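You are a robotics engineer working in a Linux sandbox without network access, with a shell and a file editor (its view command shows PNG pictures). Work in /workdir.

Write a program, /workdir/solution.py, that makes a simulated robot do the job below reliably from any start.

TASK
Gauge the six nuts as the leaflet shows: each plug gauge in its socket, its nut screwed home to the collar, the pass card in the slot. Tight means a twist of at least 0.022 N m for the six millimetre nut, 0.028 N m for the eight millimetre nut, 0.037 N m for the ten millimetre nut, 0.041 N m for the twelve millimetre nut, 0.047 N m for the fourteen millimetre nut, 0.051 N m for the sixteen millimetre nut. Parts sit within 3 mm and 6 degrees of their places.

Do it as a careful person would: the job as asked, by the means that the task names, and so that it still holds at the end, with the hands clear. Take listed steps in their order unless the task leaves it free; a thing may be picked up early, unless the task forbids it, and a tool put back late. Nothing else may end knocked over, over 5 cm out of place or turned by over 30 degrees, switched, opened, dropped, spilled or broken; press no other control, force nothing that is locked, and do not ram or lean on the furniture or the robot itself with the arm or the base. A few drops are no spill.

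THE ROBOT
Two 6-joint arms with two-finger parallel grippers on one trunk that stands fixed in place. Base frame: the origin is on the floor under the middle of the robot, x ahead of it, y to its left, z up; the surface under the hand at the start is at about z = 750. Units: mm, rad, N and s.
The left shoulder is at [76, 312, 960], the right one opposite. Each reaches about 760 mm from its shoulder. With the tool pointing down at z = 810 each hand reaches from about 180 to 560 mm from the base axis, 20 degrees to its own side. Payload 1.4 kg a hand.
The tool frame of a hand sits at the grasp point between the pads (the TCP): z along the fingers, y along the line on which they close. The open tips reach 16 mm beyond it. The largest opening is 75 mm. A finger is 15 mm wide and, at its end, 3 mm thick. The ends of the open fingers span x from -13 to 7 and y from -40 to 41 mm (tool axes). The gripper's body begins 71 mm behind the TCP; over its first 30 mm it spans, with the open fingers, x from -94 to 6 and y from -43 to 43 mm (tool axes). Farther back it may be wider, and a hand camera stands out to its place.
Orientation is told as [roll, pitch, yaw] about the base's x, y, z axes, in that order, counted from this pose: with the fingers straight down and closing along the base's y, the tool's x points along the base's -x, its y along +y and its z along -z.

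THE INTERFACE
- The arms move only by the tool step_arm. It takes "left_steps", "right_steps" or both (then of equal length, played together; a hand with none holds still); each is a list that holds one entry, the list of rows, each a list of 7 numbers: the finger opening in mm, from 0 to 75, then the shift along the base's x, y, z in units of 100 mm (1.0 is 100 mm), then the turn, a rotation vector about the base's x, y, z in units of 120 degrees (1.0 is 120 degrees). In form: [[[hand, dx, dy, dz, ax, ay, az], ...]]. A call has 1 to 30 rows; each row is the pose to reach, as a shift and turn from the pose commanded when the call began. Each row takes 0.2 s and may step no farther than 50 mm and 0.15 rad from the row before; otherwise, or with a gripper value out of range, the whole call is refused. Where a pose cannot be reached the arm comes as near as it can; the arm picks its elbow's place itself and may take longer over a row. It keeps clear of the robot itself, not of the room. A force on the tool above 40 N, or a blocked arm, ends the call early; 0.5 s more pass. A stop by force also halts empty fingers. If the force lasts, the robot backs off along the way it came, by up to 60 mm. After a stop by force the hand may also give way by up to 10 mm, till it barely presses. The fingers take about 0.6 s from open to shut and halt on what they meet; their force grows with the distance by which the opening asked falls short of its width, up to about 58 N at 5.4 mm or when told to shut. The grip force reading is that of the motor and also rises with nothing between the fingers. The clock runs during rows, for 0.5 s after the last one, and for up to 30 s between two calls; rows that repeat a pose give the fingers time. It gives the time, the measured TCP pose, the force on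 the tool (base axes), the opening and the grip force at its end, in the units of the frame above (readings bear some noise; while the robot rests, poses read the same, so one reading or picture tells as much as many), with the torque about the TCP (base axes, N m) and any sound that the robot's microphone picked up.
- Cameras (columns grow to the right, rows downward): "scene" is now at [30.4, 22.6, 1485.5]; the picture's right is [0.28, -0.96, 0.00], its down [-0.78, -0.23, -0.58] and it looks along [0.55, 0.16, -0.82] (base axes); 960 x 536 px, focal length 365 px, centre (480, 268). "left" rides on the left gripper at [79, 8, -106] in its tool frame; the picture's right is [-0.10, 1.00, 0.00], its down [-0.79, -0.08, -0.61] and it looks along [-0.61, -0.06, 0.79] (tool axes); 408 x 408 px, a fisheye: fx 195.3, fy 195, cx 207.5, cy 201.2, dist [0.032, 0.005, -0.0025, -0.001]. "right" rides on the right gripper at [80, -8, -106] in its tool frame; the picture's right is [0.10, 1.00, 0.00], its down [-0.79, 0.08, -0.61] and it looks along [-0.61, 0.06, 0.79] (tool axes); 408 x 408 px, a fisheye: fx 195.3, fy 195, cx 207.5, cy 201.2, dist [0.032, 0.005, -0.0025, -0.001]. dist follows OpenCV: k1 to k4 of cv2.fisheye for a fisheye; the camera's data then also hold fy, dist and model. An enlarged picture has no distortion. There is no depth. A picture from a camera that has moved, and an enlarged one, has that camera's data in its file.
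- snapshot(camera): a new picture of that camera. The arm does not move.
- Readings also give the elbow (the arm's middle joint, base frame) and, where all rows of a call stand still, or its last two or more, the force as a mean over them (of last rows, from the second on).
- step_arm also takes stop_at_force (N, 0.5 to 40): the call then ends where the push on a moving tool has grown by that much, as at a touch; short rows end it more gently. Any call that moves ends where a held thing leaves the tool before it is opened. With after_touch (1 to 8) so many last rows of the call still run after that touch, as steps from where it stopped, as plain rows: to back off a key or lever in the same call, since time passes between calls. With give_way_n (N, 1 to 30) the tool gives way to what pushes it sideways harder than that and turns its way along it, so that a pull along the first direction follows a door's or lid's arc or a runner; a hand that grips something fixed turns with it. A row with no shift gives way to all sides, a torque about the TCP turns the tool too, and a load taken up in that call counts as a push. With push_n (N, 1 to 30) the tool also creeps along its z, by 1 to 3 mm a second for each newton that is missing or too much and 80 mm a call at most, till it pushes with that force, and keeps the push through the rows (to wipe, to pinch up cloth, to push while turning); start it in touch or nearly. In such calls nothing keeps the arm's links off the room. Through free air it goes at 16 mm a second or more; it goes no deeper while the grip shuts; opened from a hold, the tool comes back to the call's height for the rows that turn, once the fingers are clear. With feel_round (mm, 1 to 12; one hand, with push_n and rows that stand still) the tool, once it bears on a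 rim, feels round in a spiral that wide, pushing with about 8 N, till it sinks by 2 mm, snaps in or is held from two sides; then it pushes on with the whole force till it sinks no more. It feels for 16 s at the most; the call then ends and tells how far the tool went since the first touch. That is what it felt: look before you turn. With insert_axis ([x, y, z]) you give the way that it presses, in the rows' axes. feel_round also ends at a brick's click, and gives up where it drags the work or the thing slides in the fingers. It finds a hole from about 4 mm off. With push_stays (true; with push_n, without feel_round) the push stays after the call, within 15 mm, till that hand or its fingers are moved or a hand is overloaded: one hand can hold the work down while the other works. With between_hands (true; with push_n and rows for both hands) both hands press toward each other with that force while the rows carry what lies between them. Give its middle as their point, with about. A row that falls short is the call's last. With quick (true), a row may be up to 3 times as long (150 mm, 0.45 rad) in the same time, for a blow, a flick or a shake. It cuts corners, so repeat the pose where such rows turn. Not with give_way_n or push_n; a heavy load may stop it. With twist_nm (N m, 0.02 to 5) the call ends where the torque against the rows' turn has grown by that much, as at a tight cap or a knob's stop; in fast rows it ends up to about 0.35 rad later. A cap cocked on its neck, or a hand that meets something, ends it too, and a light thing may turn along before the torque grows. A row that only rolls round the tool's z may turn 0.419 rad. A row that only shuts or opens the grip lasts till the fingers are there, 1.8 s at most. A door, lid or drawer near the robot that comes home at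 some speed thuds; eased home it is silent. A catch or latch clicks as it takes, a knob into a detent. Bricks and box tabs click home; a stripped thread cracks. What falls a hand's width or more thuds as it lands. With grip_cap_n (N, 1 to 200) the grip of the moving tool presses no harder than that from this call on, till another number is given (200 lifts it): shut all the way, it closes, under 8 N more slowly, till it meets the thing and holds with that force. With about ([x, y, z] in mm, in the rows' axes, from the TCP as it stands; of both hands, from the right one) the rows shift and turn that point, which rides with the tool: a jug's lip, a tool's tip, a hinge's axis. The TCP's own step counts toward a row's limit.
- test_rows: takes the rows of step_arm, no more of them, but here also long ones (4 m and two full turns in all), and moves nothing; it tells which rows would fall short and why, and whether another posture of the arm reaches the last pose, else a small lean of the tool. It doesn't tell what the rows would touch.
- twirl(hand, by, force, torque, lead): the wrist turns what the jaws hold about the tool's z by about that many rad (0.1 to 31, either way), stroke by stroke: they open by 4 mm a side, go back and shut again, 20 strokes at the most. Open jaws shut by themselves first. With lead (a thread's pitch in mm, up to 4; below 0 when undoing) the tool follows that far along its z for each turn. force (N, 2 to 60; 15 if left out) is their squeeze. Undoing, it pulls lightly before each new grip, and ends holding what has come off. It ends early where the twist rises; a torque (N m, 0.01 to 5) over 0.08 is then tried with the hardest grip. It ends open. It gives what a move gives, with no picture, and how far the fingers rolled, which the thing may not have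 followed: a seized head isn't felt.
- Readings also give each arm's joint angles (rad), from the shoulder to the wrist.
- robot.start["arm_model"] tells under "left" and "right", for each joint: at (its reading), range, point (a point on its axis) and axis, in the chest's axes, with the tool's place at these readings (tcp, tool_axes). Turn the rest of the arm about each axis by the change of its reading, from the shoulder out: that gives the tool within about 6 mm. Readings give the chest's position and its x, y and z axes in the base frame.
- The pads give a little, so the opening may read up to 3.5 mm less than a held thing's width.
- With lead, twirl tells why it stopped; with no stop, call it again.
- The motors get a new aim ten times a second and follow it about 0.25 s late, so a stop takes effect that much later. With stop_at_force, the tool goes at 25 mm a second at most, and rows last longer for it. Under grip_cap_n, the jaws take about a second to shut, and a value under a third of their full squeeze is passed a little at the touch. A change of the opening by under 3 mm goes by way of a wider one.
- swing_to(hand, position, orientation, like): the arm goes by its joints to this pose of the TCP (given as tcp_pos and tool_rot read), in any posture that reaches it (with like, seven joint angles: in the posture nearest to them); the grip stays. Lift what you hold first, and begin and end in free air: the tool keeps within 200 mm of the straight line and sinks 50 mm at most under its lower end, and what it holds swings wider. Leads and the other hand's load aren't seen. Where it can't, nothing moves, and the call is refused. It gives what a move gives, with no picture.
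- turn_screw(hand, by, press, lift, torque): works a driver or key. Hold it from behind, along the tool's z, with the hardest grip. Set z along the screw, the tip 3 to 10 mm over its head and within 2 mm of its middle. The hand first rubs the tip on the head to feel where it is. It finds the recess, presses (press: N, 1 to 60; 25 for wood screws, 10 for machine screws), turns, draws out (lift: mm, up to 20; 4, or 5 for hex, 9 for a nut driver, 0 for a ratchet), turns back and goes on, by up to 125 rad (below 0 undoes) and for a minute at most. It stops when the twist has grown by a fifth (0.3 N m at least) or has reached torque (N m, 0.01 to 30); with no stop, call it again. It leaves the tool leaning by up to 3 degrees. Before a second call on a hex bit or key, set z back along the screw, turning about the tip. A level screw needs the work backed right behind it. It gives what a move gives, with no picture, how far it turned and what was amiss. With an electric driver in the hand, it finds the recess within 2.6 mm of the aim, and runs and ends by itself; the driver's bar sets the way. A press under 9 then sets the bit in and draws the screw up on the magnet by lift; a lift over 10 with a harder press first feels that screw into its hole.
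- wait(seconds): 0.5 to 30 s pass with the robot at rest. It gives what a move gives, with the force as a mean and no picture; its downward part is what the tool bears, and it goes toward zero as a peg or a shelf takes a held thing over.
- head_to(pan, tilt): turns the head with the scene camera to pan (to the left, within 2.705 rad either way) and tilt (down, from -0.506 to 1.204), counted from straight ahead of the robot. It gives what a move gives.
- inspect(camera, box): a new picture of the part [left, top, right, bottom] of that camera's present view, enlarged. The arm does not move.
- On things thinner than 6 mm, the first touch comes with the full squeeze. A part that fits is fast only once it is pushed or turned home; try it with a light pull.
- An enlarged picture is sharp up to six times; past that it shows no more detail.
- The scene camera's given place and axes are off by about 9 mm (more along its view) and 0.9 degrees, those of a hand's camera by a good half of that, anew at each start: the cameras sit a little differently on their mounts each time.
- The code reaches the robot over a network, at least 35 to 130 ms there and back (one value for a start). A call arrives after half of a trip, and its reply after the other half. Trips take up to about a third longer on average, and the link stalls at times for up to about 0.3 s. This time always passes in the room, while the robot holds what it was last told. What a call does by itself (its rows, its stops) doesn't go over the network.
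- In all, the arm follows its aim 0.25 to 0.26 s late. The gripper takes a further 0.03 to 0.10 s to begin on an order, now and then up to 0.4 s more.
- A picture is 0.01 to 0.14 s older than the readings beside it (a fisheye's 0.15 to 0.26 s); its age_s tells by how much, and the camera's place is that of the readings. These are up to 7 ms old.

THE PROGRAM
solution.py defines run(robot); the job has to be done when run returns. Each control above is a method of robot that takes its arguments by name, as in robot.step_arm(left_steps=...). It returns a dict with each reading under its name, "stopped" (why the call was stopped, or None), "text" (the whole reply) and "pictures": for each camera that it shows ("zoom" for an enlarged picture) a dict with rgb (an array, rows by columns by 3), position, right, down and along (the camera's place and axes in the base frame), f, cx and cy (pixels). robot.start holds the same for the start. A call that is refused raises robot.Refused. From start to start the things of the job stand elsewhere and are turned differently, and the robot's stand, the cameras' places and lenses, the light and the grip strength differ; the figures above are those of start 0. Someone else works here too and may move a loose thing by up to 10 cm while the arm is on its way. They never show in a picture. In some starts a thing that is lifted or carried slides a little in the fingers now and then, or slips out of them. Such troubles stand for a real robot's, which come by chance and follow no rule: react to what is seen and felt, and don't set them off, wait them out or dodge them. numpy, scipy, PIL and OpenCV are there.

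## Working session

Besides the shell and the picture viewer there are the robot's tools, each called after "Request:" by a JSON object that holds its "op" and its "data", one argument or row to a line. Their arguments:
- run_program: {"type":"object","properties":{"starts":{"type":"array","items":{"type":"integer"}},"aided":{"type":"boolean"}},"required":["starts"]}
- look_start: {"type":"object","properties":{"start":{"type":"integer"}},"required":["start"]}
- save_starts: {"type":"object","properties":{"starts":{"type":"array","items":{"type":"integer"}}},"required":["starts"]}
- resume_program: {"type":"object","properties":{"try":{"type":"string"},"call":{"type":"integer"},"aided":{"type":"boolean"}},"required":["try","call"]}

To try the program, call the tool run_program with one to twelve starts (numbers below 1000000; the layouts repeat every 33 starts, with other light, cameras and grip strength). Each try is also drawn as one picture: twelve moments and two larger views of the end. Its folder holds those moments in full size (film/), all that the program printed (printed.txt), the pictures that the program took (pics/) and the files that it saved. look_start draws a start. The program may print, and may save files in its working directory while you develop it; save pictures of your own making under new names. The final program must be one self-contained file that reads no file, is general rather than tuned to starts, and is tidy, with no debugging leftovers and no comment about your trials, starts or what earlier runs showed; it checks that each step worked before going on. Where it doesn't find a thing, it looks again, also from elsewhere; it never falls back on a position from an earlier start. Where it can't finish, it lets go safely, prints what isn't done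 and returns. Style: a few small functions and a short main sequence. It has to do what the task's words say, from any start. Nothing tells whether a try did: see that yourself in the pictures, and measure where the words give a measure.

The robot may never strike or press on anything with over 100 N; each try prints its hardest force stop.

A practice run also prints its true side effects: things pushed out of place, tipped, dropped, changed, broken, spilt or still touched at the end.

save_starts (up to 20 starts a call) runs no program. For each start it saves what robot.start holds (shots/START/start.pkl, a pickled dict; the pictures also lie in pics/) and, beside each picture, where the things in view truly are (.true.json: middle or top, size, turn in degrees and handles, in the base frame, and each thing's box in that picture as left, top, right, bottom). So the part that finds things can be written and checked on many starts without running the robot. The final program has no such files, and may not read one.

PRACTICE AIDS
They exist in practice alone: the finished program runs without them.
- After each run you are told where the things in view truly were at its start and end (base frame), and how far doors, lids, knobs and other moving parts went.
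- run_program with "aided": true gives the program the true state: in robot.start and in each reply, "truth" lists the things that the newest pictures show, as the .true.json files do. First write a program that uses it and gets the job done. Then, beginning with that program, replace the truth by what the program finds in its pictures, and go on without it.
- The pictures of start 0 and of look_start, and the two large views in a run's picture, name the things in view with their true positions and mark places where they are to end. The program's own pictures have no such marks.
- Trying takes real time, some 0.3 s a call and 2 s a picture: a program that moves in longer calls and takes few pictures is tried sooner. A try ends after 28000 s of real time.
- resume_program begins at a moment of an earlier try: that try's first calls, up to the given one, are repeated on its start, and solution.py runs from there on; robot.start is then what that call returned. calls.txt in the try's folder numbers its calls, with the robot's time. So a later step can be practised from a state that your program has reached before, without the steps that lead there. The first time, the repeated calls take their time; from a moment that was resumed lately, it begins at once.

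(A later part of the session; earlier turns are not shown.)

```bash
cd /workdir/dev; cp /tmp/w/solution_031.py /workdir/solution.py; cat p1_geom.py p2_models.py
```

```text
"""First off thread check: six plug gauges into their sockets, six nuts home to the collars, the pass card in its slot.

The head camera finds the things by fitting their known shapes to edges. Each hand's camera does the same close up,
which shows how far the soft arm truly is from its readings, and whether a step has worked.
"""
from contextlib import suppress
from itertools import product

import cv2
import numpy as np
from numpy.linalg import inv, norm
from scipy.spatial import ConvexHull
from scipy.spatial.transform import Rotation

DEG = np.pi / 180
RANDOM = np.random.default_rng(0)


# ---------------------------------------------------------------- poses (4 x 4, mm)

def pose(shift=(0, 0, 0), turn=(0, 0, 0)):
    T = np.eye(4)
    T[:3, :3] = cv2.Rodrigues(np.array(turn, float))[0]
    T[:3, 3] = shift
    return T


def nudge(x):
    return pose(x[:3], x[3:6])


def as_vector(T):
    return np.r_[T[:3, 3], Rotation.from_matrix(T[:3, :3]).as_rotvec()]


def apart(a, b, lever=100):
    """The distance between two poses, with their turn counted at the end of a lever."""
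    return norm(as_vector(inv(a) @ b) * np.repeat((1, lever), 3))


def apply(T, points):
    return np.asarray(points) @ T[:3, :3].T + T[:3, 3]


def unit(v):
    return v / np.maximum(norm(v, axis=-1, keepdims=True), 1e-9)


def up(height):
    return pose((0, 0, height))


def spin(angle):
    return pose(turn=(0, 0, angle))


def ways_round(place, ways):
    return [place @ spin(2 * np.pi * k / ways) for k in range(ways)]


def heading_of(T):
    return np.arctan2(T[1, 0], T[0, 0])


def wrap(angle, period=2 * np.pi):
    return (angle + period / 2) % period - period / 2


def solve(misfit, start, spread, tolerance, rounds=3):
    """Robust least squares; the unknowns are expected within `spread` of zero."""
    x = np.array(start, float)
    for _ in range(rounds):
        r = misfit(x)
        J = np.stack([(misfit(x + 1e-4 * e) - r) / 1e-4 for e in np.eye(len(x))], 1)
        weighted = J.T / (1 + (r / tolerance) ** 2)
        x -= np.linalg.solve(weighted @ J + np.diag(spread ** -2.0), weighted @ r + x / spread ** 2)
    return x


# ---------------------------------------------------------------- shapes of the things

TABLE = 750.0
SIZES = (6, 8, 10, 12, 14, 16)
PITCH = dict(zip(SIZES, (1.0, 1.25, 1.5, 1.75, 2.0, 2.0)))
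NUT_FLATS = dict(zip(SIZES, (10, 13, 17, 19, 22, 24)))
SOCKETS = dict(zip(SIZES, [(u, v) for v in (-22, 38) for u in (-80, -25, 30)]))
SLOT = (82.2, 8)
HOLES = dict(zip(SIZES, ((28, 80), (28, -30), (28, 25), (-28, 80), (-28, -30), (-28, 25))))
CARD_HOLE = (0, -82)
FIXTURE_TOP, SOCKET_FLOOR, HOLDER_TOP, HOLE_FLOOR, TRAY_FLOOR = 32.0, 7.0, 26.0, 6.0, 3.0
HEX_LENGTH, COLLAR_TOP = 60.0, 68.0


class Body:
    """Edges (point, direction, radius of rounding) to look for, and convex solids that hide and block."""
    pivot = 0  # the height about which it tilts

    def __init__(self, name, edges, solids, width=0, ways=6, skin=.15, size=0):
        self.name, self.size, self.edges = name, size, np.vstack(edges)
        self.pose = self.origin = None
        self.skin = skin  # edges that lie no deeper than this in its own solids are in sight
        self.width, self.ways = width, ways  # across the faces to grip, and how many such faces there are
        self.planes = [np.unique(ConvexHull(s).equations.round(4), axis=0) for s in solids]
        self.corners = np.vstack(solids)
        self.length = self.corners[:, 2].max()

    def middle(self):
        return apply(self.pose, (0, 0, self.length / 2))

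    def outline(self, eye):
        point, along, radius = self.edges[:, :3], self.edges[:, 3:6], self.edges[:, 6:]
        bulge = radius * unit(np.cross(along, apply(inv(self.pose), eye) - point))
        sharp = bulge[:, 2] > -2.5  # the underside of a rounded rim fades into its shadow
        return (point + bulge)[sharp], along[sharp]


def ngon(radius, z, count=12, at=(0, 0)):
    angle = np.arange(count) * 2 * np.pi / count
    return np.c_[at[0] + radius * np.cos(angle), at[1] + radius * np.sin(angle), np.full(count, z)]


def hexagon(flats, z, at=(0, 0)):
    return ngon(flats / 3 ** .5, z, 6, at)


def rectangle(width, length, z, at=(0, 0)):
    return np.array([(at[0] + u * width / 2, at[1] + v * length / 2, z)
                     for u, v in ((-1, -1), (1, -1), (1, 1), (-1, 1))])


def lines(starts, ends, count, trim=.15, radius=0):
    starts, ends = np.array(starts, float), np.array(ends, float)
    share = np.linspace(trim, 1 - trim, count)[:, None, None]
    points = (starts + share * (ends - starts)).reshape(-1, 3)
    return np.c_[points, np.tile(unit(ends - starts), (count, 1)), np.full(len(points), radius)]


def loop(corners, count, trim=.15, radius=0):
    return lines(corners, np.roll(corners, -1, 0), count, trim, radius)


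def circle(radius, z, count=20, at=(0, 0)):
    points = ngon(radius, z, count, at)
    return np.c_[points, unit(np.cross((0, 0, 1), points - (*at, z))), np.zeros(count)]


def barrel(radius, low, high, count):
    return np.vstack([lines([(0, 0, low)], [(0, 0, high)], count, .2, r) for r in (radius, -radius)])


def prism(base, height):
    return np.vstack([base, base + (0, 0, height)])


def make_fixture():
    z = FIXTURE_TOP
    edges = [loop(rectangle(219.2, 129.2, z), 30, .03), loop(rectangle(38, 7.5, z, SLOT), 4, .25)]
    for size, (u, v) in SOCKETS.items():
        edges += [loop(hexagon(size + 8.45, z, (u, v)), 3, .25), loop(rectangle(30, 13, z, (u, v - 23.9)), 5)]
    return Body("fixture", edges, [prism(rectangle(220, 130, 0), z)])


def hole_radius(size):
    return (size + 5) / 3 ** .5 + 1.5


def make_holder():
    z = HOLDER_TOP
    edges = [loop(rectangle(109.4, 219.4, z), 40, .03)]
    edges += [circle(hole_radius(size), z, 16, at) for size, at in HOLES.items()]
    return Body("holder", edges, [prism(rectangle(110, 220, 0), z)])


def make_tray():
    rim = 7.5
    centres = rectangle(106.4, 166.4, 9.6)
    arcs = [centre + np.roll(ngon(13, 0, 16), 8 - 4 * k, 0)[:5] for k, centre in enumerate(centres)]
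    edges = [lines(arc[:-1], arc[1:], 2, .25, rim) for arc in arcs]
    edges.append(lines([arc[-1] for arc in arcs], [arc[0] for arc in arcs[1:] + arcs[:1]], 40, .02, rim))
    rings = np.array([rectangle(width, width + 60, z) for width, z in ((104, 3), (124, 16), (145, 16), (145, 3))])
    walls = [rings[:, [k - 1, k]].reshape(-1, 3) for k in range(4)]
    return Body("tray", edges, [prism(rectangle(120, 180, 0), TRAY_FLOOR), *walls], skin=20)


def gauge_length(size):
    return COLLAR_TOP + 2 + 5 * PITCH[size]


def make_gauge(size):
    flats, top = size + 5, gauge_length(size)
    hexed, collar, wide, thread = HEX_LENGTH, COLLAR_TOP, size / 2 + 1.7, size / 2 - .23
    tip = .48 * PITCH[size]
    edges = [lines(hexagon(flats, 0), hexagon(flats, hexed), 14, .05), loop(hexagon(flats, .5), 4, .25),
             barrel(wide, hexed, collar, 5), barrel(thread, collar, top - tip, 4),
             circle(wide, hexed), circle(wide, collar), circle(thread - tip, top)]
    solids = [prism(hexagon(flats, 0), hexed), prism(ngon(wide, hexed), collar - hexed),
              np.vstack([ngon(thread, collar), ngon(thread, top - tip), ngon(thread - tip, top)])]
    return Body(f"M{size} gauge", edges, solids, flats, size=size)


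def make_nut(size):
    flats, length = NUT_FLATS[size], 3 * size
    cut = .06 * flats
    face = flats / 2 - .23
    edges = [lines(hexagon(flats, cut), hexagon(flats, length - cut), 12, .08),
             circle(face, 0, 30), circle(face, length, 30), circle(size * .51, length, 24)]
    solid = np.vstack([ngon(face, 0), hexagon(flats, cut), hexagon(flats, length - cut), ngon(face, length)])
    return Body(f"M{size} nut", edges, [solid], flats, size=size)


def make_card():
    foot, top = rectangle(34, 4, 0), rectangle(34, 4, 62)
    return Body("pass card", [lines(foot, top, 14, .05), loop(foot, 8), loop(top, 8)], [np.vstack([foot, top])], 4, 2)


def make_finger(side):
    """One finger in the tool's frame, with the hand shut."""
    flip = (1, side, 1)
    starts = np.array([(-2.8, .1, 17.6), (-17, 0, 2.8), (5.9, 3.7, 10), (6.2, 7.5, -11.9), (5, .2, 16.2)]) * flip
    ends = np.array([(-17, 0, 2.8), (-52.8, 2.4, -37.2), (6.2, 7.5, -11.9), (6.8, 25.2, -55.7), (5, 3, 17.4)]) * flip
    edges = [lines([a], [b], count, .1) for a, b, count in zip(starts, ends, (5, 14, 10, 12, 4))]
    tip, waist, root = (np.array([(x, y, z) for x in (back, 6.5) for y in (0, thick)]) * flip
                        for back, thick, z in ((-1, 3, 16), (-29, 7.5, -12), (-83, 31, -71)))
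    return Body("finger", edges, [np.vstack([tip, waist]), np.vstack([waist, root])], skin=20)
```

```bash
cd /workdir/dev; cat p3_vision.py p3b_fallen.py p4_survey.py
```

```text
# ---------------------------------------------------------------- fitting shapes to pictures

class View:
    """One undistorted picture. Its `pose` is where the camera is believed to be."""

    def __init__(self, picture):
        self.pose = pose(picture["position"])
        axes = np.array([picture["right"], picture["down"], picture["along"]]).T
        self.pose[:3, :3] = Rotation.from_matrix(axes).as_matrix()
        self.focal, self.centre = picture["f"], np.array([picture["cx"], picture["cy"]]) - .5
        self.image = cv2.GaussianBlur(np.float32(picture["rgb"]), (0, 0), .7)
        self.size = np.array(self.image.shape[1::-1])

    def project(self, points):
        return points[..., :2] / np.maximum(points[..., 2:], 1) * self.focal + self.centre

    def pixels(self, points):
        return self.project(apply(inv(self.pose), points))

    def point_at(self, pixel, height):
        eye, ray = self.pose[:3, 3], self.pose[:3, :3] @ (*((pixel - self.centre) / self.focal), 1)
        return eye + ray * (height - eye[2]) / ray[2]

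    def colours(self, pixels):
        pixels = np.float32(pixels)
        return cv2.remap(self.image, pixels[..., 0], pixels[..., 1], cv2.INTER_LINEAR, borderMode=cv2.BORDER_REPLICATE)

    def inside(self, pixels, margin=3):
        return ((pixels > margin) & (pixels < self.size - 1 - margin)).all(-1)

    def nearest_edges(self, pixels, normals, reach):
        """How far along each normal the likeliest edge lies, and its contrast."""
        steps = np.arange(-reach - 2, reach + 2.1, .5)
        rays = pixels[:, None] + steps[:, None] * normals[:, None]
        profile = sum(self.colours(rays + k * normals[:, None, ::-1] * (-1, 1)) for k in (-1.2, 0, 1.2)) / 3
        slope, steps = norm(profile[:, 4:] - profile[:, :-4], axis=2) / 2, steps[3:-3]
        before, here, after = slope[:, :-2], slope[:, 1:-1], slope[:, 2:]
        merit = (here >= before) * (here > after) * here / (here + 15) * np.exp(-.85 * (steps / reach) ** 2)
        best = np.arange(len(pixels)), merit.argmax(1)
        between = .25 * (before - after)[best] / np.minimum((before + after - 2 * here)[best], -1e-6)
        found = merit[best] > 0
        return np.where(found, steps[best[1]] + between, 0), found * here[best]

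    def edge_maps(self, blur):
        """For eight directions, how near each pixel is to an edge that faces that way."""
        gx, gy = (cv2.Sobel(self.image, cv2.CV_32F, *order) / 8 for order in ((1, 0), (0, 1)))
        xx, xy, yy = (gx * gx).sum(2), (gx * gy).sum(2), (gy * gy).sum(2)
        disc = cv2.getStructuringElement(cv2.MORPH_ELLIPSE, (2 * int(blur) + 1,) * 2)
        maps = []
        for c, s in np.float32([(np.cos(a), np.sin(a)) for a in np.arange(8) * np.pi / 8]):
            power = xx * c * c + 2 * xy * c * s + yy * s * s
            strength = (power / (xx + yy + 1e-3)) ** 4 * power / (power + 25)
            maps.append(cv2.GaussianBlur(cv2.dilate(strength, disc), (0, 0), blur))
        return np.array(maps) - np.mean(maps, 0)


def hidden(points, eye, body, margin):
    """Which sight lines pass through the body, grown by the margin."""
    to_body = inv(body.pose)
    points, eye = apply(to_body, points), apply(to_body, eye)
    blocked = np.zeros(len(points), bool)
    for planes in body.planes:
        start = points @ planes[:, :3].T + planes[:, 3] - margin
        rate = (eye - points) @ planes[:, :3].T + 1e-9
        enter = np.where(rate < 0, -start / rate, 0).max(1).clip(0)
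        blocked |= enter < np.where(rate > 0, -start / rate, 1).min(1).clip(None, 1)
    return blocked


def visible_edges(view, body, others, margin=0):
    """Pairs of neighbouring points on the body's edges in sight, in the body's frame."""
    eye = view.pose[:3, 3]
    local, along = body.outline(eye)
    points = apply(body.pose, local)
    keep = view.inside(view.pixels(points), 3 - margin) & (apply(inv(view.pose), points)[:, 2] > 30)
    keep[keep] = ~hidden(points[keep], eye, body, -body.skin)
    for other in others:
        if other is not body and other.pose is not None:
            keep[keep] = ~hidden(points[keep], eye, other, -.3 if other.name in ("holder", "tray", "fixture") else 1)
    return local[keep], local[keep] + .1 * along[keep]


def match_edges(view, body, others, reach):
    """The body's edge points in sight, with the pixel, normal and weight of the edge found for each."""
    local, ahead = visible_edges(view, body, others)
    if not len(local):
        return local, np.zeros((0, 2)), np.zeros((0, 2)), np.zeros(0)
    pixels = view.pixels(apply(body.pose, local))
    normals = unit(view.pixels(apply(body.pose, ahead)) - pixels)[:, ::-1] * (1, -1)
    offset, contrast = view.nearest_edges(pixels, normals, reach)
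    return local, pixels + offset[:, None] * normals, normals, (contrast > 2) * contrast / (contrast + 8)


def align(views, loose, others, camera=None, reaches=(10, 6, 4, 2.5, 2)):
    """Move the camera (within the spread `camera`) and the bodies in `loose` ({body: spread, or None
    to hold it}) till their edges lie on those in the views, which were all taken from one place."""
    spreads = {key: np.array(s, float) for key, s in [("camera", camera), *loose.items()] if s is not None}
    free = {key: np.flatnonzero(s) for key, s in spreads.items()}
    origin = {"camera": views[0].pose, **{body: body.pose for body in loose}}
    spread = np.concatenate([spreads[key][free[key]] for key in free])
    turned = {view: inv(view.pose) @ views[0].pose for view in views}

    def poses(x):
        moved, used = dict(origin), 0
        for key, index in free.items():
            step = np.zeros(6)
            step[index], used = x[used:used + len(index)], used + len(index)
            pivot = getattr(key, "pivot", 0)
            moved[key] = origin[key] @ up(pivot) @ nudge(step) @ up(-pivot)
        return moved

    def misfit(x):
        moved = poses(x)
        to_camera = inv(moved["camera"])
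        return np.concatenate([weight * ((view.project(apply(turned[view] @ to_camera @ moved[body], local)) - found)
                                         * normals).sum(1) for view, body, (local, found, normals, weight) in matches])

    x = np.zeros(len(spread))
    for reach in reaches:
        matches = [(view, body, match_edges(view, body, others, reach)) for view in views for body in loose]
        x = solve(misfit, x, spread, reach / 4)
        moved = poses(x)
        for view in views:
            view.pose = moved["camera"] @ inv(turned[view])
        for body in loose:
            body.pose = moved[body]


def agreement(views, body, others):
    """The share of the body's edge points in sight that lie on an edge, and their number."""
    hits = []
    for view in views:
        local, found, _, weight = match_edges(view, body, others, 3)
        hits += list((norm(view.pixels(apply(body.pose, local)) - found, axis=1) < 1.2) & (weight > 0))
    return sum(hits) / max(len(hits), 1), len(hits)


def sureness(views, body, others):
    """The agreement, marked down where little of the body is in sight."""
    quality, count = agreement(views, body, others)
    return quality * min(count / 60, 1)


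def facing(a, b):
    """Which of the edge maps holds the edges that run from these pixels to those."""
    return np.round(np.arctan2(a[..., 0] - b[..., 0], b[..., 1] - a[..., 1]) * 8 / np.pi).astype(int) % 8


def search(view, bodies, others, centre, spread, blurs=(8, 5, 3, 2)):
    """The rigid move of the bodies, about the frame `centre`, that lays most of their edges on the view's."""
    pairs = [[apply(inv(centre) @ body.pose, p) for p in visible_edges(view, body, others, 40)] for body in bodies]
    points, ahead = (np.vstack(p) for p in zip(*pairs))
    chosen = RANDOM.permutation(len(points))[:200]
    to_camera, moves = inv(view.pose) @ centre, np.zeros((1, 6))
    for blur, scale, count in zip(blurs, (1, .3, .12, .05), (4000, 2000, 1500, 1000)):
        moves = moves[RANDOM.integers(len(moves), size=count)] + RANDOM.normal(size=(count, 6)) * spread * scale
        turns = (to_camera[:3, :3] @ Rotation.from_rotvec(moves[:, 3:]).as_matrix()).transpose(0, 2, 1)
        a, b = (view.project(p[chosen] @ turns + apply(to_camera, moves[:, None, :3])) for p in (points, ahead))
        column, row = np.clip(np.round(a), 0, view.size - 1).astype(int).transpose(2, 0, 1)
        score = (view.edge_maps(blur)[facing(a, b), row, column] * view.inside(a, 0)).sum(1)
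        moves = moves[np.argsort(-score)[:30]]
    return centre @ nudge(moves[0]) @ inv(centre)


# ---------------------------------------------------------------- finding a part that has fallen

ANY_WAY = (2, 2, 2, .12, .12, .2)


def glimpses(view, part, things, near, count=8, stride=3):
    """Poses round that point, at any angle, in which the part's edges lie on some that no known thing explains."""
    middle = pose((*near[:2], TABLE + 25))
    centre, scale = view.pixels(middle[:3, 3]), view.focal / norm((view.pose - middle)[:3, 3])
    unexplained = np.ones(view.size[::-1], np.float32)
    for thing in things:
        if thing.pose is not None and thing.name not in ("holder", "tray", part.name):
            hull = cv2.convexHull(np.int32(view.pixels(apply(thing.pose, thing.corners))))
            cv2.fillConvexPoly(unexplained, hull, .5 * (thing.name == "fixture"))
    maps = view.edge_maps(max(scale, 2)) * cv2.erode(unexplained, np.ones((7, 7)))
    maps, (width, height), scores = np.pad(maps, ((0, 0), (300, 300), (300, 300))), view.size, []
    turns = [way @ pose(turn=(tilt, 0, 0)) @ up(-part.length / 2) for tilt in np.array([0, 15, 35, 55, 75, 90]) * DEG
             for way in ways_round(np.eye(4), int(np.sin(tilt) * max(.6 * part.length, 20)) + 1)]
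    for turn in turns:
        part.pose = middle @ turn
        a, b = (view.pixels(apply(part.pose, points)) for points in visible_edges(view, part, [], 300))
        marks = np.c_[facing(a, b), np.round(a - centre + 300).astype(int)]
        marks = marks[np.unique(marks // (1, 3 * scale, 3 * scale), axis=0, return_index=True)[1]]
        scores.append(sum(maps[k, v:v + height:stride, u:u + width:stride] for k, u, v in marks) / len(marks) ** .5)
    grid = np.stack(np.meshgrid(np.arange(0, width, stride), np.arange(0, height, stride)), -1)
    score, places = np.max(scores, 0) * np.exp(-(norm(grid - centre, axis=2) / scale / 170) ** 2), []
    for _ in range(count):
        best = np.unravel_index(score.argmax(), score.shape)
        places.append(pose(view.point_at(grid[best], middle[2, 3])) @ turns[np.argmax([s[best] for s in scores])])
        score[norm(grid - grid[best], axis=2) < .4 * part.width * scale] = 0
    return places


def distance(points, body):
    local = apply(inv(body.pose), points)
    local = local[((local > body.corners.min(0) - 25) & (local < body.corners.max(0) + 25)).all(1)]
    return min((local @ planes[:, :3].T + planes[:, 3]).max(1).min(initial=25) for planes in body.planes)


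def gap_under(part, bases):
    """How far the part floats over what could bear it. Its foot may dip into a hole of the holder."""
    points = apply(part.pose, np.vstack([part.corners, part.edges[:, :3]]))
    gaps = [points[:, 2].min() - TABLE]
    for base in bases:
        clear = np.ones(len(points), bool)
        for size, at in HOLES.items() if base.name == "holder" and "gauge" in part.name else ():
            clear &= norm(points[:, :2] - apply(base.pose, (*at, 0))[:2], axis=1) > hole_radius(size) + 1
        gaps.append(distance(points[clear], base))
    return min(gaps)


def let_down(view, part, bases):
    """Slide the part along the line of sight till it rests on something."""
    ray = unit(part.middle() - view.pose[:3, 3])
    part.pose = pose(-40 * ray) @ part.pose
    for _ in range(12):
        part.pose = pose(gap_under(part, bases) * ray) @ part.pose


def alike(part):
    """The poses in which the part would look the same. A nut may be turned end for end."""
    turned = part.pose @ pose((0, 0, part.length), (0, np.pi, 0))
    return ways_round(part.pose, 6) + (ways_round(turned, 6) if "nut" in part.name else [])


def lay_flat(part):
    """Turn the part on to its nearest face. Returns the spread of the moves that keep it there."""
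    place = max(alike(part), key=lambda way: way[2, 1] + way[2, 2]) @ up(part.length / 2)
    normal = np.eye(3)[1 + place[2, 1:3].argmax()]
    turn = unit(np.cross(normal, place[2, :3])) * np.arccos(min(normal @ place[2, :3], 1))
    part.pose = place @ pose(turn=turn) @ up(-part.length / 2)
    return np.r_[2 * (1 - normal), .2 * normal]


def fit_fallen(views, part, starts, others, bases):
    """Fit the part from each of these poses, askew or flat on a face, and keep the best. Returns how well it fits."""
    fits, part.pivot = [], part.length / 2
    for start in starts:
        part.pose = start
        align(views, {part: ANY_WAY}, others, reaches=(8, 5, 3, 2))
        if max(way[2, 2] for way in alike(part)) > -.4:
            fits.append((sureness(views, part, others) - .04 - .02 * abs(gap_under(part, bases)), part.pose))
        spread = lay_flat(part)
        let_down(views[0], part, bases)
        align(views, {part: spread}, others, reaches=(5, 3, 2))
        fits.append((sureness(views, part, others), part.pose))
    quality, part.pose = max(fits, key=lambda fit: fit[0])
    part.pivot = 0
    return quality


def seek(view, part, near, things, bases):
    """Find the part round that point, however it lies. Returns how well it fits."""
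    starts = []
    for place in glimpses(view, part, things, near):
        part.pose = place
        let_down(view, part, bases)
        starts += ways_round(part.pose, 18)[:3]
    fit_fallen([view], part, starts, things, bases)
    middle, half = part.pose @ up(part.length / 2), part.length / 2
    starts = [middle @ up(shift * half) @ pose(turn=(0, flip, 0)) @ spin(roll) @ up(-half)
              for shift, flip, roll in product((0, -.2, .2, -.4, .4), (0, np.pi), (0, .35, -.35))]
    return fit_fallen([view], part, starts, things, bases)


# ---------------------------------------------------------------- finding the things from the head

class Trouble(Exception):
    """A step did not work."""


ON_TABLE = (5, 5, 0, 0, 0, .05)
IN_HOLE = (.7, .7, 0, .012, .012, .05)
BENCH_GREEN, BENCH_EDGE = (35, 110, 90), 220
HEAD_POSES = ((-.12, 1.0), (-.3, .92), (.05, 1.08))
LOOKS = {"fixture": ((220, 130), (140, 140, 140), FIXTURE_TOP),
         "holder": ((110, 220), (215, 160, 100), HOLDER_TOP),
         "tray": ((146, 206), (235, 230, 220), 12)}


def top_view(view, height, step):
    """The bench as seen from straight above, with the x and y of each pixel."""
    grid = np.stack(np.meshgrid(np.arange(130., 830, step), np.arange(-750., 550, step), indexing="ij"), -1)
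    points = np.dstack([grid, np.full(grid.shape[:2], TABLE + height)])
    pixels = view.pixels(points)
    return np.where(view.inside(pixels)[..., None], view.colours(pixels), np.float32(BENCH_GREEN)), grid


def likeness(image, colour):
    """How much each pixel looks like that colour, and unlike the bench."""
    green = image[..., 1] - np.maximum(image[..., 0], image[..., 2] * .9)
    bench = cv2.GaussianBlur(np.float32(green > .08 * image[..., 1]), (0, 0), 1)
    tint = unit(image + 1) - unit(np.float32(colour))
    return np.exp(-(tint ** 2).sum(2) / .03) * np.minimum(image.mean(2) / np.mean(colour) * 1.6, 1) * (1 - bench)


def mean_over(values, mask):
    return cv2.filter2D(np.float32(values), -1, np.float32(mask / mask.sum()))


def likely_places(view, name, step=4):
    """Poses at which a slab of the thing's size and colour stands out with a sharp outline, best first."""
    (width, length), colour, height = LOOKS[name]
    image, grid = top_view(view, height, step)
    alike, slopes = likeness(image, colour), np.stack(np.gradient(image, axis=(0, 1)), -1)
    offsets = np.stack(np.meshgrid(*[np.arange(-36., 37) * step] * 2, indexing="ij"), -1)
    scores = []
    for angle in np.arange(0, 180, 5) * DEG:
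        axes = spin(angle)[:2, :2]
        beyond = np.abs(offsets @ axes) - (width / 2, length / 2)
        across = ((slopes @ np.float32(axes)) ** 2).sum(2)
        sharp = cv2.dilate(across / (across.sum(2, keepdims=True) + 144), np.ones((3, 3)))
        sides = (np.abs(beyond) < 2.1) & (beyond[..., ::-1] < 0)
        outline = sum(mean_over(sharp[..., k], sides[..., k]) for k in (0, 1))
        outside = beyond.max(2)
        scores.append(outline + mean_over(alike, outside < 0) - .7 * mean_over(alike, (outside > 0) & (outside < 20)))
    score, angles, places = np.max(scores, 0) * (grid[..., 0] > BENCH_EDGE), np.argmax(scores, 0) * 5 * DEG, []
    for _ in range(8):
        best = np.unravel_index(score.argmax(), score.shape)
        places.append(pose((*grid[best], TABLE), (0, 0, angles[best])))
        score[norm(grid - grid[best], axis=2) < 60] = 0
    return places


class Bench:
    """What stands where. The head camera's view of the bench sets the frame for everything."""

    def __init__(self, robot):
        self.robot, self.correction = robot, np.eye(4)
        self.fixture, self.holder, self.tray, self.card = make_fixture(), make_holder(), make_tray(), make_card()
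        self.gauges = {size: make_gauge(size) for size in SIZES}
        self.nuts = {size: make_nut(size) for size in SIZES}
        self.holes = {self.card: CARD_HOLE, **{self.gauges[size]: HOLES[size] for size in SIZES}}
        self.sockets = {self.card: SLOT, **{self.gauges[size]: SOCKETS[size] for size in SIZES}}
        self.in_holder, self.on_tray = list(self.holes), list(self.nuts.values())
        self.bases = (self.fixture, self.holder, self.tray)
        self.things = [*self.bases, self.card, *self.gauges.values(), *self.on_tray]
        self.fitted, self.fallen, self.wide = [], {}, None

    def group(self, base):
        """The base and the parts that stand still on it."""
        return [base, *{self.holder: self.in_holder, self.tray: self.on_tray}.get(base, ())]

    def base_of(self, part):
        return self.holder if part in self.in_holder else self.tray if part in self.on_tray else self.fixture

    def take(self, part):
        (self.in_holder if part in self.holes else self.on_tray).remove(part)

    def hole(self, part):
        return self.holder.pose @ pose((*self.holes[part], HOLE_FLOOR))

    def socket(self, part):
        return self.fixture.pose @ pose((*self.sockets[part], SOCKET_FLOOR))

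    def view(self, reply, name):
        view = View(reply["pictures"][name])
        view.pose = view.pose @ self.correction
        return view

    def look(self, pan, tilt):
        self.robot.head_to(pan=pan, tilt=tilt)
        self.wide = self.view(self.robot.snapshot(camera="scene"), "scene")

    def close_up(self, points):
        pixels = self.wide.pixels(points)
        low, high = (np.clip(p, 0, self.wide.size) for p in (pixels.min(0) - 6, pixels.max(0) + 6))
        if (high - low).min() < 5:
            raise Trouble("a thing lies outside the head camera's view")
        return self.view(self.robot.inspect(camera="scene", box=[*map(float, low), *map(float, high)]), "zoom")

    def put(self, base, place):
        base.pose = place
        if base is self.holder:
            for part in self.in_holder:
                part.pose = None if place is None else self.hole(part)

    def find(self, base):
        """Find the fixture, the holder or the tray. Returns a close view of it."""
        (width, length), before = LOOKS[base.name][0], base.pose
        for place in likely_places(self.wide, base.name):
            view = self.close_up(apply(place, prism(rectangle(width, length, 0), 70)))
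            trials = []
            for way_round in (place, place @ spin(np.pi)):
                self.put(base, way_round)
                group = [base, *self.in_holder] if base is self.holder else [base]
                move = search(view, group, self.things, base.pose, (5, 5, 5, 0, 0, .05), (6, 4, 3, 2))
                self.put(base, move @ base.pose)
                align([view], {base: (3, 3, 10, .02, .02, .03)}, self.things)
                self.put(base, base.pose)
                quality = np.mean([agreement([view], body, self.things)[0] for body in [base] + group])
                trials.append((quality, base.pose))
            quality, found = max(trials, key=lambda trial: trial[0])
            if quality > .5:
                eye, top = view.pose[:3, 3], found[:3, 3]
                on_table = eye + (top - eye) * (TABLE - eye[2]) / (top[2] - eye[2])
                self.put(base, pose(on_table, (0, 0, heading_of(found))))
                return view
        self.put(base, before)
        raise Trouble(f"the {base.name} was not found")

    def survey(self):
        """Find everything, and level the head camera by the things that stand on the bench."""
        bases = (self.fixture, self.holder, self.tray)
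        views = [self.find(base) for base in bases]
        before, loose = views[0].pose, dict.fromkeys(bases, (20, 20, 0, 0, 0, .03))
        align(views, loose, self.things, (9, 9, 9, .015, .015, .015), (12, 8, 5, 3, 2))
        self.correction = self.correction @ inv(before) @ views[0].pose
        self.find_parts(*views[1:])

    def review(self):
        """Find the loose things again, and any part that has dropped."""
        views = [self.find(base) for base in (self.holder, self.tray)]
        align(views, dict.fromkeys((self.holder, self.tray), ON_TABLE), self.things)
        for part in self.holes:
            if part.pose is None and not self.stands_at(part, self.socket(part), self.fitted):
                self.stands_at(part, self.hole(part), self.in_holder)
        for size, nut in self.nuts.items():
            if nut.pose is None and nut not in self.on_tray:
                gauge = self.gauges[size]
                if not self.stands_at(nut, gauge.pose @ up(gauge.length - PITCH[size]), self.fitted):
                    self.on_tray.append(nut)
        self.find_parts(*views)

    def stands_at(self, part, place, group):
        """If the part is seen there, at whatever angle, it joins the group."""
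        view, trials = self.close_up(apply(place, prism(rectangle(90, 90, 0), 90))), []
        for angle in np.arange(4 if part.ways == 6 else 1) * 15 * DEG:
            part.pose = place @ spin(angle)
            align([view], {part: (1, 1, .5, .03, .03, .15)}, self.things, reaches=(5, 3, 2))
            trials.append((agreement([view], part, self.things)[0], part.pose))
        quality, found = max(trials, key=lambda trial: trial[0])
        part.pose = None
        if quality > .6:
            part.pose = found
            group.append(part)
        return part.pose is not None

    def find_parts(self, holder_view, tray_view):
        self.put(self.holder, self.holder.pose)
        if self.in_holder:
            align([holder_view], dict.fromkeys(self.in_holder, IN_HOLE), self.things, reaches=(4, 2.5, 2))
        trials = self.standing_nuts(tray_view)
        if not self.sort_nuts(trials):
            for corner in rectangle(170, 210, 0):
                quarter = apply(self.tray.pose, corner + prism(rectangle(190, 230, 0), 50))
                trials += self.standing_nuts(self.close_up(quarter))
            self.sort_nuts(trials)

    def standing_nuts(self, view):
        """Fit each loose nut to each dark bore over the tray or the bench."""
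        eye, grey, trials = view.pose[:3, 3], view.image.mean(2), []
        dark = np.uint8(grey < .42 * cv2.dilate(grey, np.ones((25, 25))))
        _, _, boxes, centres = cv2.connectedComponentsWithStats(cv2.morphologyEx(dark, cv2.MORPH_OPEN, np.ones((3, 3))))
        others = [thing for thing in self.things if thing not in self.on_tray]
        for (_, _, width, _, _), centre in zip(boxes[1:], centres[1:]):
            ray = view.pose[:3, :3] @ (*((centre - view.centre) / view.focal), 1)
            for nut, floor in product(self.on_tray, (TRAY_FLOOR, 0)):
                depth = (TABLE + floor + nut.length - eye[2]) / ray[2]
                foot = eye + ray * depth - (0, 0, nut.length)
                on_tray = (np.abs(apply(inv(self.tray.pose), foot)[:2]) < (70, 100)).all()
                if .6 < width * depth / view.focal / nut.size < 1.5 and on_tray == (floor > 0):
                    for angle in np.arange(4) * 15 * DEG:
                        nut.pose = pose(foot, (0, 0, angle))
                        align([view], {nut: (1.5, 1.5, 0, 0, 0, .2)}, others, reaches=(4, 2.5, 2))
                        trials.append((sureness([view], nut, others), nut, nut.pose, view))
        return trials

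    def sort_nuts(self, trials):
        """Give each loose nut the place that it fits best. Returns whether all have one."""
        found = {}
        for quality, nut, place, view in sorted(trials, key=lambda trial: -trial[0]):
            top = self.wide.pixels(apply(place, (0, 0, nut.length)))
            if quality > .45 and nut not in found and all(norm(top - other[1]) > 2.5 for other in found.values()):
                found[nut] = place, top, view
        for nut in self.on_tray:
            nut.pose = found[nut][0] if nut in found else None
        for nut, (_, _, view) in found.items():
            align([view], {nut: (1, 1, 0, 0, 0, .1)}, self.things, reaches=(3, 2, 2))
        return len(found) == len(self.on_tray)

    def obstacles(self, *apart_from):
        """The things in the way, with walls behind them and to their right, where the leaflet and boxes stand."""
        corners = np.vstack([apply(base.pose, base.corners) for base in self.bases])
        walls = [Body("wall", [np.zeros((0, 7))], [prism(rectangle(width, length, 0), 240)])
                 for width, length in ((600, 200), (200, 1400))]
        walls[0].pose = pose((600, corners[:, 1].min() - 140, TABLE))
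        walls[1].pose = pose((corners[:, 0].max() + 125, 0, TABLE))
        return [thing for thing in self.things if thing not in apart_from] + walls
```

```bash
cd /workdir/dev; cat p5_arm.py p6_plan.py p7b_raise.py
```

```text
# ---------------------------------------------------------------- the arms

DOWN = np.diag([-1., 1, -1, 1])
LOWEST = np.array([-2.5, -1.536, .55, -1.536, -1.536, -2.059])
HIGHEST = np.array([2.5, 2.059, 3.054, 1.536, 1.536, 2.059])
USUAL = np.array([0, .5, 1.6, .4, 0, 0])
WRIST = np.array([-44, 0, -166.3])
BENCH_CENTRE = pose((450, 0, 820))
BASE_PLAY = .12 * DEG
GRIP = np.array([1., 0, 7])


def hand_pose(point, heading, lean):
    """The fingers point down, and lean out towards the heading."""
    return pose(point, (0, 0, heading)) @ pose(turn=(0, -lean, 0)) @ DOWN


def tool_of(side, joints):
    yaw, shoulder, elbow, pitch, sway, roll = joints
    return (pose((60, 300 * side, 960), (0, 0, yaw)) @ pose((20, 0, 0), (0, shoulder, 0))
            @ pose((0, 0, 264), (0, elbow - np.pi / 2, 0)) @ pose((245, 0, 60), (0, pitch - np.pi / 2, 0))
            @ pose((0, 0, -74), (sway, 0, 0)) @ spin(roll) @ DOWN @ pose(-WRIST))


def corner_angle(a, b, opposite):
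    return np.arccos(np.clip((a ** 2 + b ** 2 - opposite ** 2) / (2 * a * b), -1, 1))


def joints_of(side, tool):
    x, y, z = apply(tool, WRIST) - (60, 300 * side, 960)
    yaw = np.arctan2(y, x)
    R = spin(-yaw) @ tool @ DOWN
    pitch, sway, roll = np.arctan2(R[0, 2], R[2, 2]), -np.arcsin(R[1, 2]), np.arctan2(R[1, 0], R[1, 1])
    out, rise = np.hypot(x, y) - 20 + 74 * np.sin(pitch), z + 74 * np.cos(pitch)
    span, upper, fore = np.hypot(out, rise), 264, 252.24
    shoulder = np.arctan2(out, rise) - corner_angle(upper, span, fore)
    elbow = np.pi + np.arctan2(60, 245) - corner_angle(upper, fore, span)
    return np.array([yaw, shoulder, elbow, pitch + np.pi - shoulder - elbow, sway, roll])


def between(start, end):
    """Poses after the start, up to the end, that gather speed and lose it gently."""
    shift, swing = end[:3, 3] - start[:3, 3], as_vector(end @ inv(start))[3:]
    size = max(norm(shift) / 22, norm(swing) / .085)
    count = int(size + min(size, 1.5)) + 1
    return [pose(start[:3, 3] + shift * share, swing * share) @ pose(-start[:3, 3]) @ start
            for share in .5 - .5 * np.cos(np.pi * np.arange(1, count + 1) / count)]


class Arm:
    """An arm that learns from its camera how far the hand truly is from where the motors read it."""

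    def __init__(self, robot, name):
        self.robot, self.name, self.side = robot, name, 1 if name == "left" else -1
        self.fingers = [make_finger(1), make_finger(-1)]
        self.mount, self.opening, self.held, self.in_hand = np.eye(4), 75, None, None
        self.errors = np.zeros(21)  # joint zeros, joint gains, the base's pose, the tool's shift
        self.doubt = np.diag(np.r_[.012, .012, .02, [.04] * 3, [.01] * 6, [9] * 3, .004, .004, .01, [2] * 3] ** 2)
        self.play, self.travel, self.joints, self.parked = 0, 0, None, True
        self.take(robot.start)
        self.aim, self.goal, self.trim = self.read, self.tool, np.zeros(6)
        self.lens = View(robot.start["pictures"][name])
        self.camera = inv(self.read) @ self.lens.pose

    def take(self, reply):
        self.gap = reply[f"{self.name}_finger_gap"]
        turn = Rotation.from_euler("xyz", reply[f"{self.name}_tool_rot"]).as_rotvec()
        self.read = pose(reply[f"{self.name}_tcp_pos"], turn) @ DOWN
        self.pass_through(joints_of(self.side, self.read))
        self.update()

    def pass_through(self, joints):
        if self.joints is not None:
            self.play = np.clip(self.play - (joints - self.joints)[0], -BASE_PLAY, BASE_PLAY)
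            self.travel += norm((joints - self.joints) * (500, 500, 400, 250, 200, 100))
        self.joints = joints

    def update(self):
        self.tool = self.true_tool(self.errors)
        for finger, side in zip(self.fingers, (1, -1)):
            finger.pose = self.tool @ pose((0, side * self.gap / 2, 0))
        if self.held:
            self.held.pose = self.tool @ self.in_hand

    def true_tool(self, errors):
        joints = self.joints + errors[:6] + errors[6:12] * (self.joints - USUAL) + np.eye(6)[0] * self.play
        return BENCH_CENTRE @ nudge(errors[12:18]) @ inv(BENCH_CENTRE) @ tool_of(self.side, joints) @ pose(errors[18:])

    def joints_for(self, tool):
        """The readings at which the tool will truly be there."""
        errors = self.errors
        tool = BENCH_CENTRE @ inv(BENCH_CENTRE @ nudge(errors[12:18])) @ tool @ pose(-errors[18:])
        return USUAL + (joints_of(self.side, tool) - errors[:6] - USUAL) / (1 + errors[6:12])

    def learn(self, seen, limit):
        """Kalman update of the errors by a seen pose of the tool, unless it is too unlikely."""
        self.doubt[12:18, 12:18] += np.diag([.06] * 3 + [1.2e-4] * 3) ** 2 * (self.travel + 10)
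        noise, prior, self.travel = np.diag([.2] * 3 + [.002] * 3) ** 2, self.errors, 0
        for _ in range(3):
            misfit = [as_vector(inv(seen) @ self.true_tool(self.errors + step)) for step in np.eye(22, 21) * 1e-4]
            J = (np.array(misfit[:-1]) - misfit[-1]).T / 1e-4
            expected = J @ self.doubt @ J.T + noise
            if misfit[-1] @ inv(expected + 30 * noise) @ misfit[-1] > limit ** 2:
                return False
            gain = self.doubt @ J.T @ inv(expected)
            self.errors = prior - gain @ (misfit[-1] + J @ (prior - self.errors))
        self.doubt -= gain @ J @ self.doubt
        self.update()
        return True

    def rest(self):
        """Wait till the arm has stopped swaying."""
        for _ in range(8):
            before = self.read
            self.take(self.robot.wait(seconds=.5))
            if apart(before, self.read, 130) < .5:
                break

    def view(self, point, half):
        """An enlarged picture from the hand's camera, of so many pixels each side of the point."""
        ray = apply(inv(self.tool @ self.mount @ self.camera), point)
        angle = np.arctan2(norm(ray[:2]), ray[2])
        middle = unit(ray[:2]) * angle * (1 + .032 * angle ** 2) * self.lens.focal + self.lens.centre
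        middle = np.clip(middle, half, self.lens.size - half)
        reply = self.robot.inspect(camera=self.name, box=[*map(float, middle - half), *map(float, middle + half)])
        view = View(reply["pictures"]["zoom"])
        view.on_hand = self.mount @ inv(self.read) @ view.pose
        view.pose = self.tool @ view.on_hand
        return view

    def calibrate(self):
        """Find how the camera sits on the hand from the half open fingers."""
        for opening, turn in ((50, 0), (58, .4), (44, -.4)):
            self.go(self.tool @ spin(turn), opening=opening)
            self.rest()
            view = self.view(apply(self.tool, (-10, 0, -15)), 70)
            view.image = 255 * (view.image / 255) ** .6
            move = search(view, self.fingers, [], view.pose, (3, 3, 8, .005, .005, .005), (12, 6, 3, 2))
            view.pose = inv(move) @ view.pose
            align([view], dict.fromkeys(self.fingers), [], (3, 3, 7, .004, .004, .004))
            if min(agreement([view], finger, [])[0] for finger in self.fingers) > .7:
                self.mount = inv(self.tool) @ view.pose @ inv(view.on_hand) @ self.mount
                return
        raise Trouble(f"the {self.name} camera does not show its fingers")

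    def row(self, aim, opening):
        return [float(opening), *(aim - self.aim)[:3, 3] / 100, *as_vector(aim @ inv(self.aim))[3:] / (120 * DEG)]

    def can_follow(self, path):
        rows = [self.row(tool_of(self.side, self.joints_for(tool)), self.opening) for tool in path]
        return "short" not in self.robot.test_rows(**{f"{self.name}_steps": [rows]})["text"]

    def follow(self, path, opening=None, **options):
        """Move the tool through these true poses, one a row."""
        openings = np.broadcast_to(self.opening if opening is None else opening, len(path))
        targets = np.array([self.joints_for(tool) for tool in path])
        play, yaw = self.play, self.joints[0] + self.play
        for target in targets:
            play, yaw = np.clip(play - 3 * (target[0] - yaw), -BASE_PLAY, BASE_PLAY), target[0]
            target[0] -= play
        for first in range(0, len(path), 30):
            aims = [tool_of(self.side, target + self.trim) for target in targets[first:first + 30]]
            rows = [self.row(aim, width) for aim, width in zip(aims, openings[first:])]
            reply = self.robot.step_arm(**{f"{self.name}_steps": [rows]}, **options)
            for target in targets[first:first + 30]:
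                if abs(target[0] - targets[-1, 0]) > .01:
                    self.pass_through(target)
            self.take(reply)
            self.aim, self.goal, self.opening = aims[-1], path[-1], rows[-1][0]
            if reply["stopped"] or "out of reach" in reply["text"]:
                self.aim, self.trim = self.read, np.zeros(6)
                raise Trouble(f"the {self.name} arm fell short ({reply['stopped'] or 'out of reach'})")

    def go(self, *goals, opening=None):
        path = [self.tool]
        for goal in goals:
            path += between(path[-1], goal)
        self.follow(path[1:] + path[-1:], opening)

    def grip(self, opening, force=20):
        self.take(self.robot.step_arm(**{f"{self.name}_steps": [[[opening] + [0] * 6] * 3]}, grip_cap_n=force))
        self.opening = opening

    def hold(self, part):
        """The jaws have centred the part between them and turned its faces to theirs."""
        self.held, self.in_hand = part, inv(self.tool) @ part.pose
        self.in_hand = pose(turn=np.cross(self.in_hand[:3, 1], (0, 1, 0))) @ self.in_hand
        self.in_hand[1, 3] = 0
        part.pivot = apply(inv(self.in_hand), GRIP)[2]

    def loaded(self):
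        return self.gap > self.held.width - 2

    def check_load(self):
        if self.held and not self.loaded():
            raise Trouble(f"the {self.held.name} has slipped out")

    def steer(self, goal, share=.8):
        """Offset the next commands by a share of what the soft joints miss the goal by."""
        self.trim = np.clip(self.trim + share * (self.joints_for(goal) - self.joints), -.028, .028)

    def settle(self, goal, within):
        """Go there and correct for sag and friction."""
        for _ in range(7):
            self.go(goal)
            if apart(goal, self.tool, 60) < within:
                break
            self.steer(goal)


# ---------------------------------------------------------------- choosing grips

CRUISE = TABLE + 145


def cloud(corners, step=7):
    """Points all over a convex solid."""
    hull = ConvexHull(corners)
    points = [a + (b - a) * u + (c - a) * v for a, b, c in np.array(corners, float)[hull.simplices]
              for n in [int(max(norm(b - a), norm(c - a), norm(c - b)) / step) + 1]
              for u in np.arange(n + 1) / n for v in np.arange(n + 1) / n if u + v < 1.001]
    return np.array(points)[np.unique(np.round(np.array(points) / (.7 * step)), axis=0, return_index=True)[1]]


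def block(low, high):
    return np.array([(x, y, z) for x in (low[0], high[0]) for y in (low[1], high[1]) for z in (low[2], high[2])])


FINGER_CORNERS = make_finger(1).corners
FINGER_CLOUD = np.vstack([FINGER_CORNERS, cloud(FINGER_CORNERS[:8], 4), cloud(FINGER_CORNERS[8:], 9)])
PALM_CLOUD = np.vstack([cloud(block((-94, -55, -150), (12, 55, -71)), 14),
                        cloud(block((-90, -45, -220), (0, 45, -150)), 20)])
CAMERA_CLOUD = cloud(block((-16, -16, -28), (16, 16, 2)))


def clearance(arm, tool, opening, things, graze=0):
    """The room round the open hand. The fingers may graze so many mm of what is under them."""
    finger = FINGER_CLOUD + (0, opening / 2, 0)
    points = np.vstack([apply(up(graze) @ tool, np.vstack([finger, finger * (1, -1, 1)])),
                        apply(tool, PALM_CLOUD), apply(tool @ arm.camera, CAMERA_CLOUD)])
    return min(points[:, 2].min() - TABLE, *(distance(points, thing) for thing in things if thing.pose is not None))


def reach_margin(arm, tool):
    """How far the joints are from their ends. A nearly straight elbow has little travel left in it."""
    joints = arm.joints_for(tool)
    return min(((joints - LOWEST) * (1, 1, .5, 1, 1, 1)).min(), (HIGHEST - joints).min())


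def grip_on(height, lean, aside=0):
    """The tool's pose in the frame of an upright part, holding it at that height."""
    return hand_pose((-aside, 0, height), 0, lean) @ pose(-GRIP)


# two grips on opposite halves of the card, leaning so far that the hands stay apart
GIVING, TAKING = grip_on(41, 53 * DEG, 13), grip_on(53, 53 * DEG, 11)


def bearing(arm, place):
    """How far the place's heading is from pointing away from the arm's shoulder."""
    return wrap(heading_of(place) - np.arctan2(place[1, 3] - 300 * arm.side, place[0, 3] - 60))


def ease(arm, part, grip, places, things, sweep=(0,)):
    """The best of these poses of the part to have the hand at, with a merit in mm of room."""
    merits = []
    for place in places:
        tools = [place @ spin(angle) @ grip for angle in sweep]
        merit = 70 * min(reach_margin(arm, at) for tool in tools for at in (tool, up(40) @ tool))
        if merit > -8:
            merit = min(merit, 12, *(clearance(arm, tool, open_width(part, len(sweep) > 1), things) for tool in tools))
        merits.append(merit - 1.5 * abs(bearing(arm, place)))
    return max(merits), places[np.argmax(merits)]


def aloft(arm, tool):
    """A pose within reach above this one, at which the hand and its load pass over everything."""
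    load = apply(arm.in_hand, arm.held.corners) if arm.held else FINGER_CLOUD
    outward = apply(spin(arm.joints_for(tool)[0]), (0, -1, 0))
    for lean in np.arange(0, .8, .05):
        raised = pose(tool[:3, 3], lean * outward) @ pose(-tool[:3, 3]) @ tool
        raised = up(CRUISE - apply(raised, load)[:, 2].min()) @ raised
        if reach_margin(arm, raised) > .08:
            break
    return raised


def open_width(part, turning=False):
    return part.width * 1.16 + 11 if turning else part.width + 10


def grip_options(arms, bench, part, heights, targets, sweep=(0,), mate=None):
    """Best first: the merit, the arm, the grip, and which way round to take the part and to put it down."""
    things = bench.obstacles(part, mate)
    sources, options = ways_round(part.pose, part.ways), []
    # the card keeps its face to the front
    pairings = [([a], [b]) for a, b in zip(sources, targets)] if part is bench.card else [(sources, targets)]
    leans = np.arange(-20 if part is bench.card else 20, 70, 4) * DEG
    for arm, lean, height, (starts, ends) in product(arms, leans, heights, pairings):
        grip = grip_on(height, lean, 11 * np.sin(lean) * (part is bench.card))
        taking, source = ease(arm, part, grip, starts, things)
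        if taking > -5:
            putting, target = ease(arm, part, grip, ends, things, sweep)
            merit = min(taking, putting) + .1 * (taking + putting) - 3 * abs(lean - .4) - .1 * abs(height - heights[0])
            options.append((merit, arm, grip, source, target))
    return sorted((option for option in options if option[0] > -3), key=lambda option: -option[0])


# ---------------------------------------------------------------- standing a fallen part up again

def snug(part):
    """An opening that just clears the part's corners."""
    return 1.16 * part.width + 8


def room_at(arm, part, tool, things):
    reach = 70 * min(reach_margin(arm, at) for at in (tool, up(40) @ tool))
    return min(reach, clearance(arm, tool, snug(part), things, 3)) if reach > 2.5 else reach


def fallen_grips(arms, part, things):
    """Best first: the arm, the way round and the grip (its turn, height and lean), across flats or corners."""
    options, span = [], min(part.length, HEX_LENGTH)
    for source, turn, lean in product(alike(part), (0, 30 * DEG), np.arange(-150, 151, 5) * DEG):
        if (source @ spin(turn) @ grip_on(0, lean))[2, 2] < -.7:
            for arm, share in product(arms, (.25, .55, .85)):
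                grip = grip_on(share * span, lean, np.sign(lean) * (12.5 - part.width / 2))
                tool = source @ spin(turn) @ grip
                merit = room_at(arm, part, tool, things)
                if merit > 2.5:
                    merit += .2 * room_at(arm, part, up(10) @ tool, things) - 2 * tool[2, 2] - 2 * abs(share - .6)
                    options.append((merit, arm, source, turn, lean, grip))
    return [option[1:] for option in sorted(options, key=lambda option: -option[0])]


def free_spots(bench, part):
    """Places on the bench in front of the fixture that nothing stands on."""
    spots = [bench.fixture.pose @ pose((u, -140, 0)) for u in (0, -45, 45)]
    others = [thing for thing in bench.things if thing is not part and thing.pose is not None]
    return [spot for spot in spots if all(distance(apply(spot, ngon(30, 5)), thing) > 15 for thing in others)]
```

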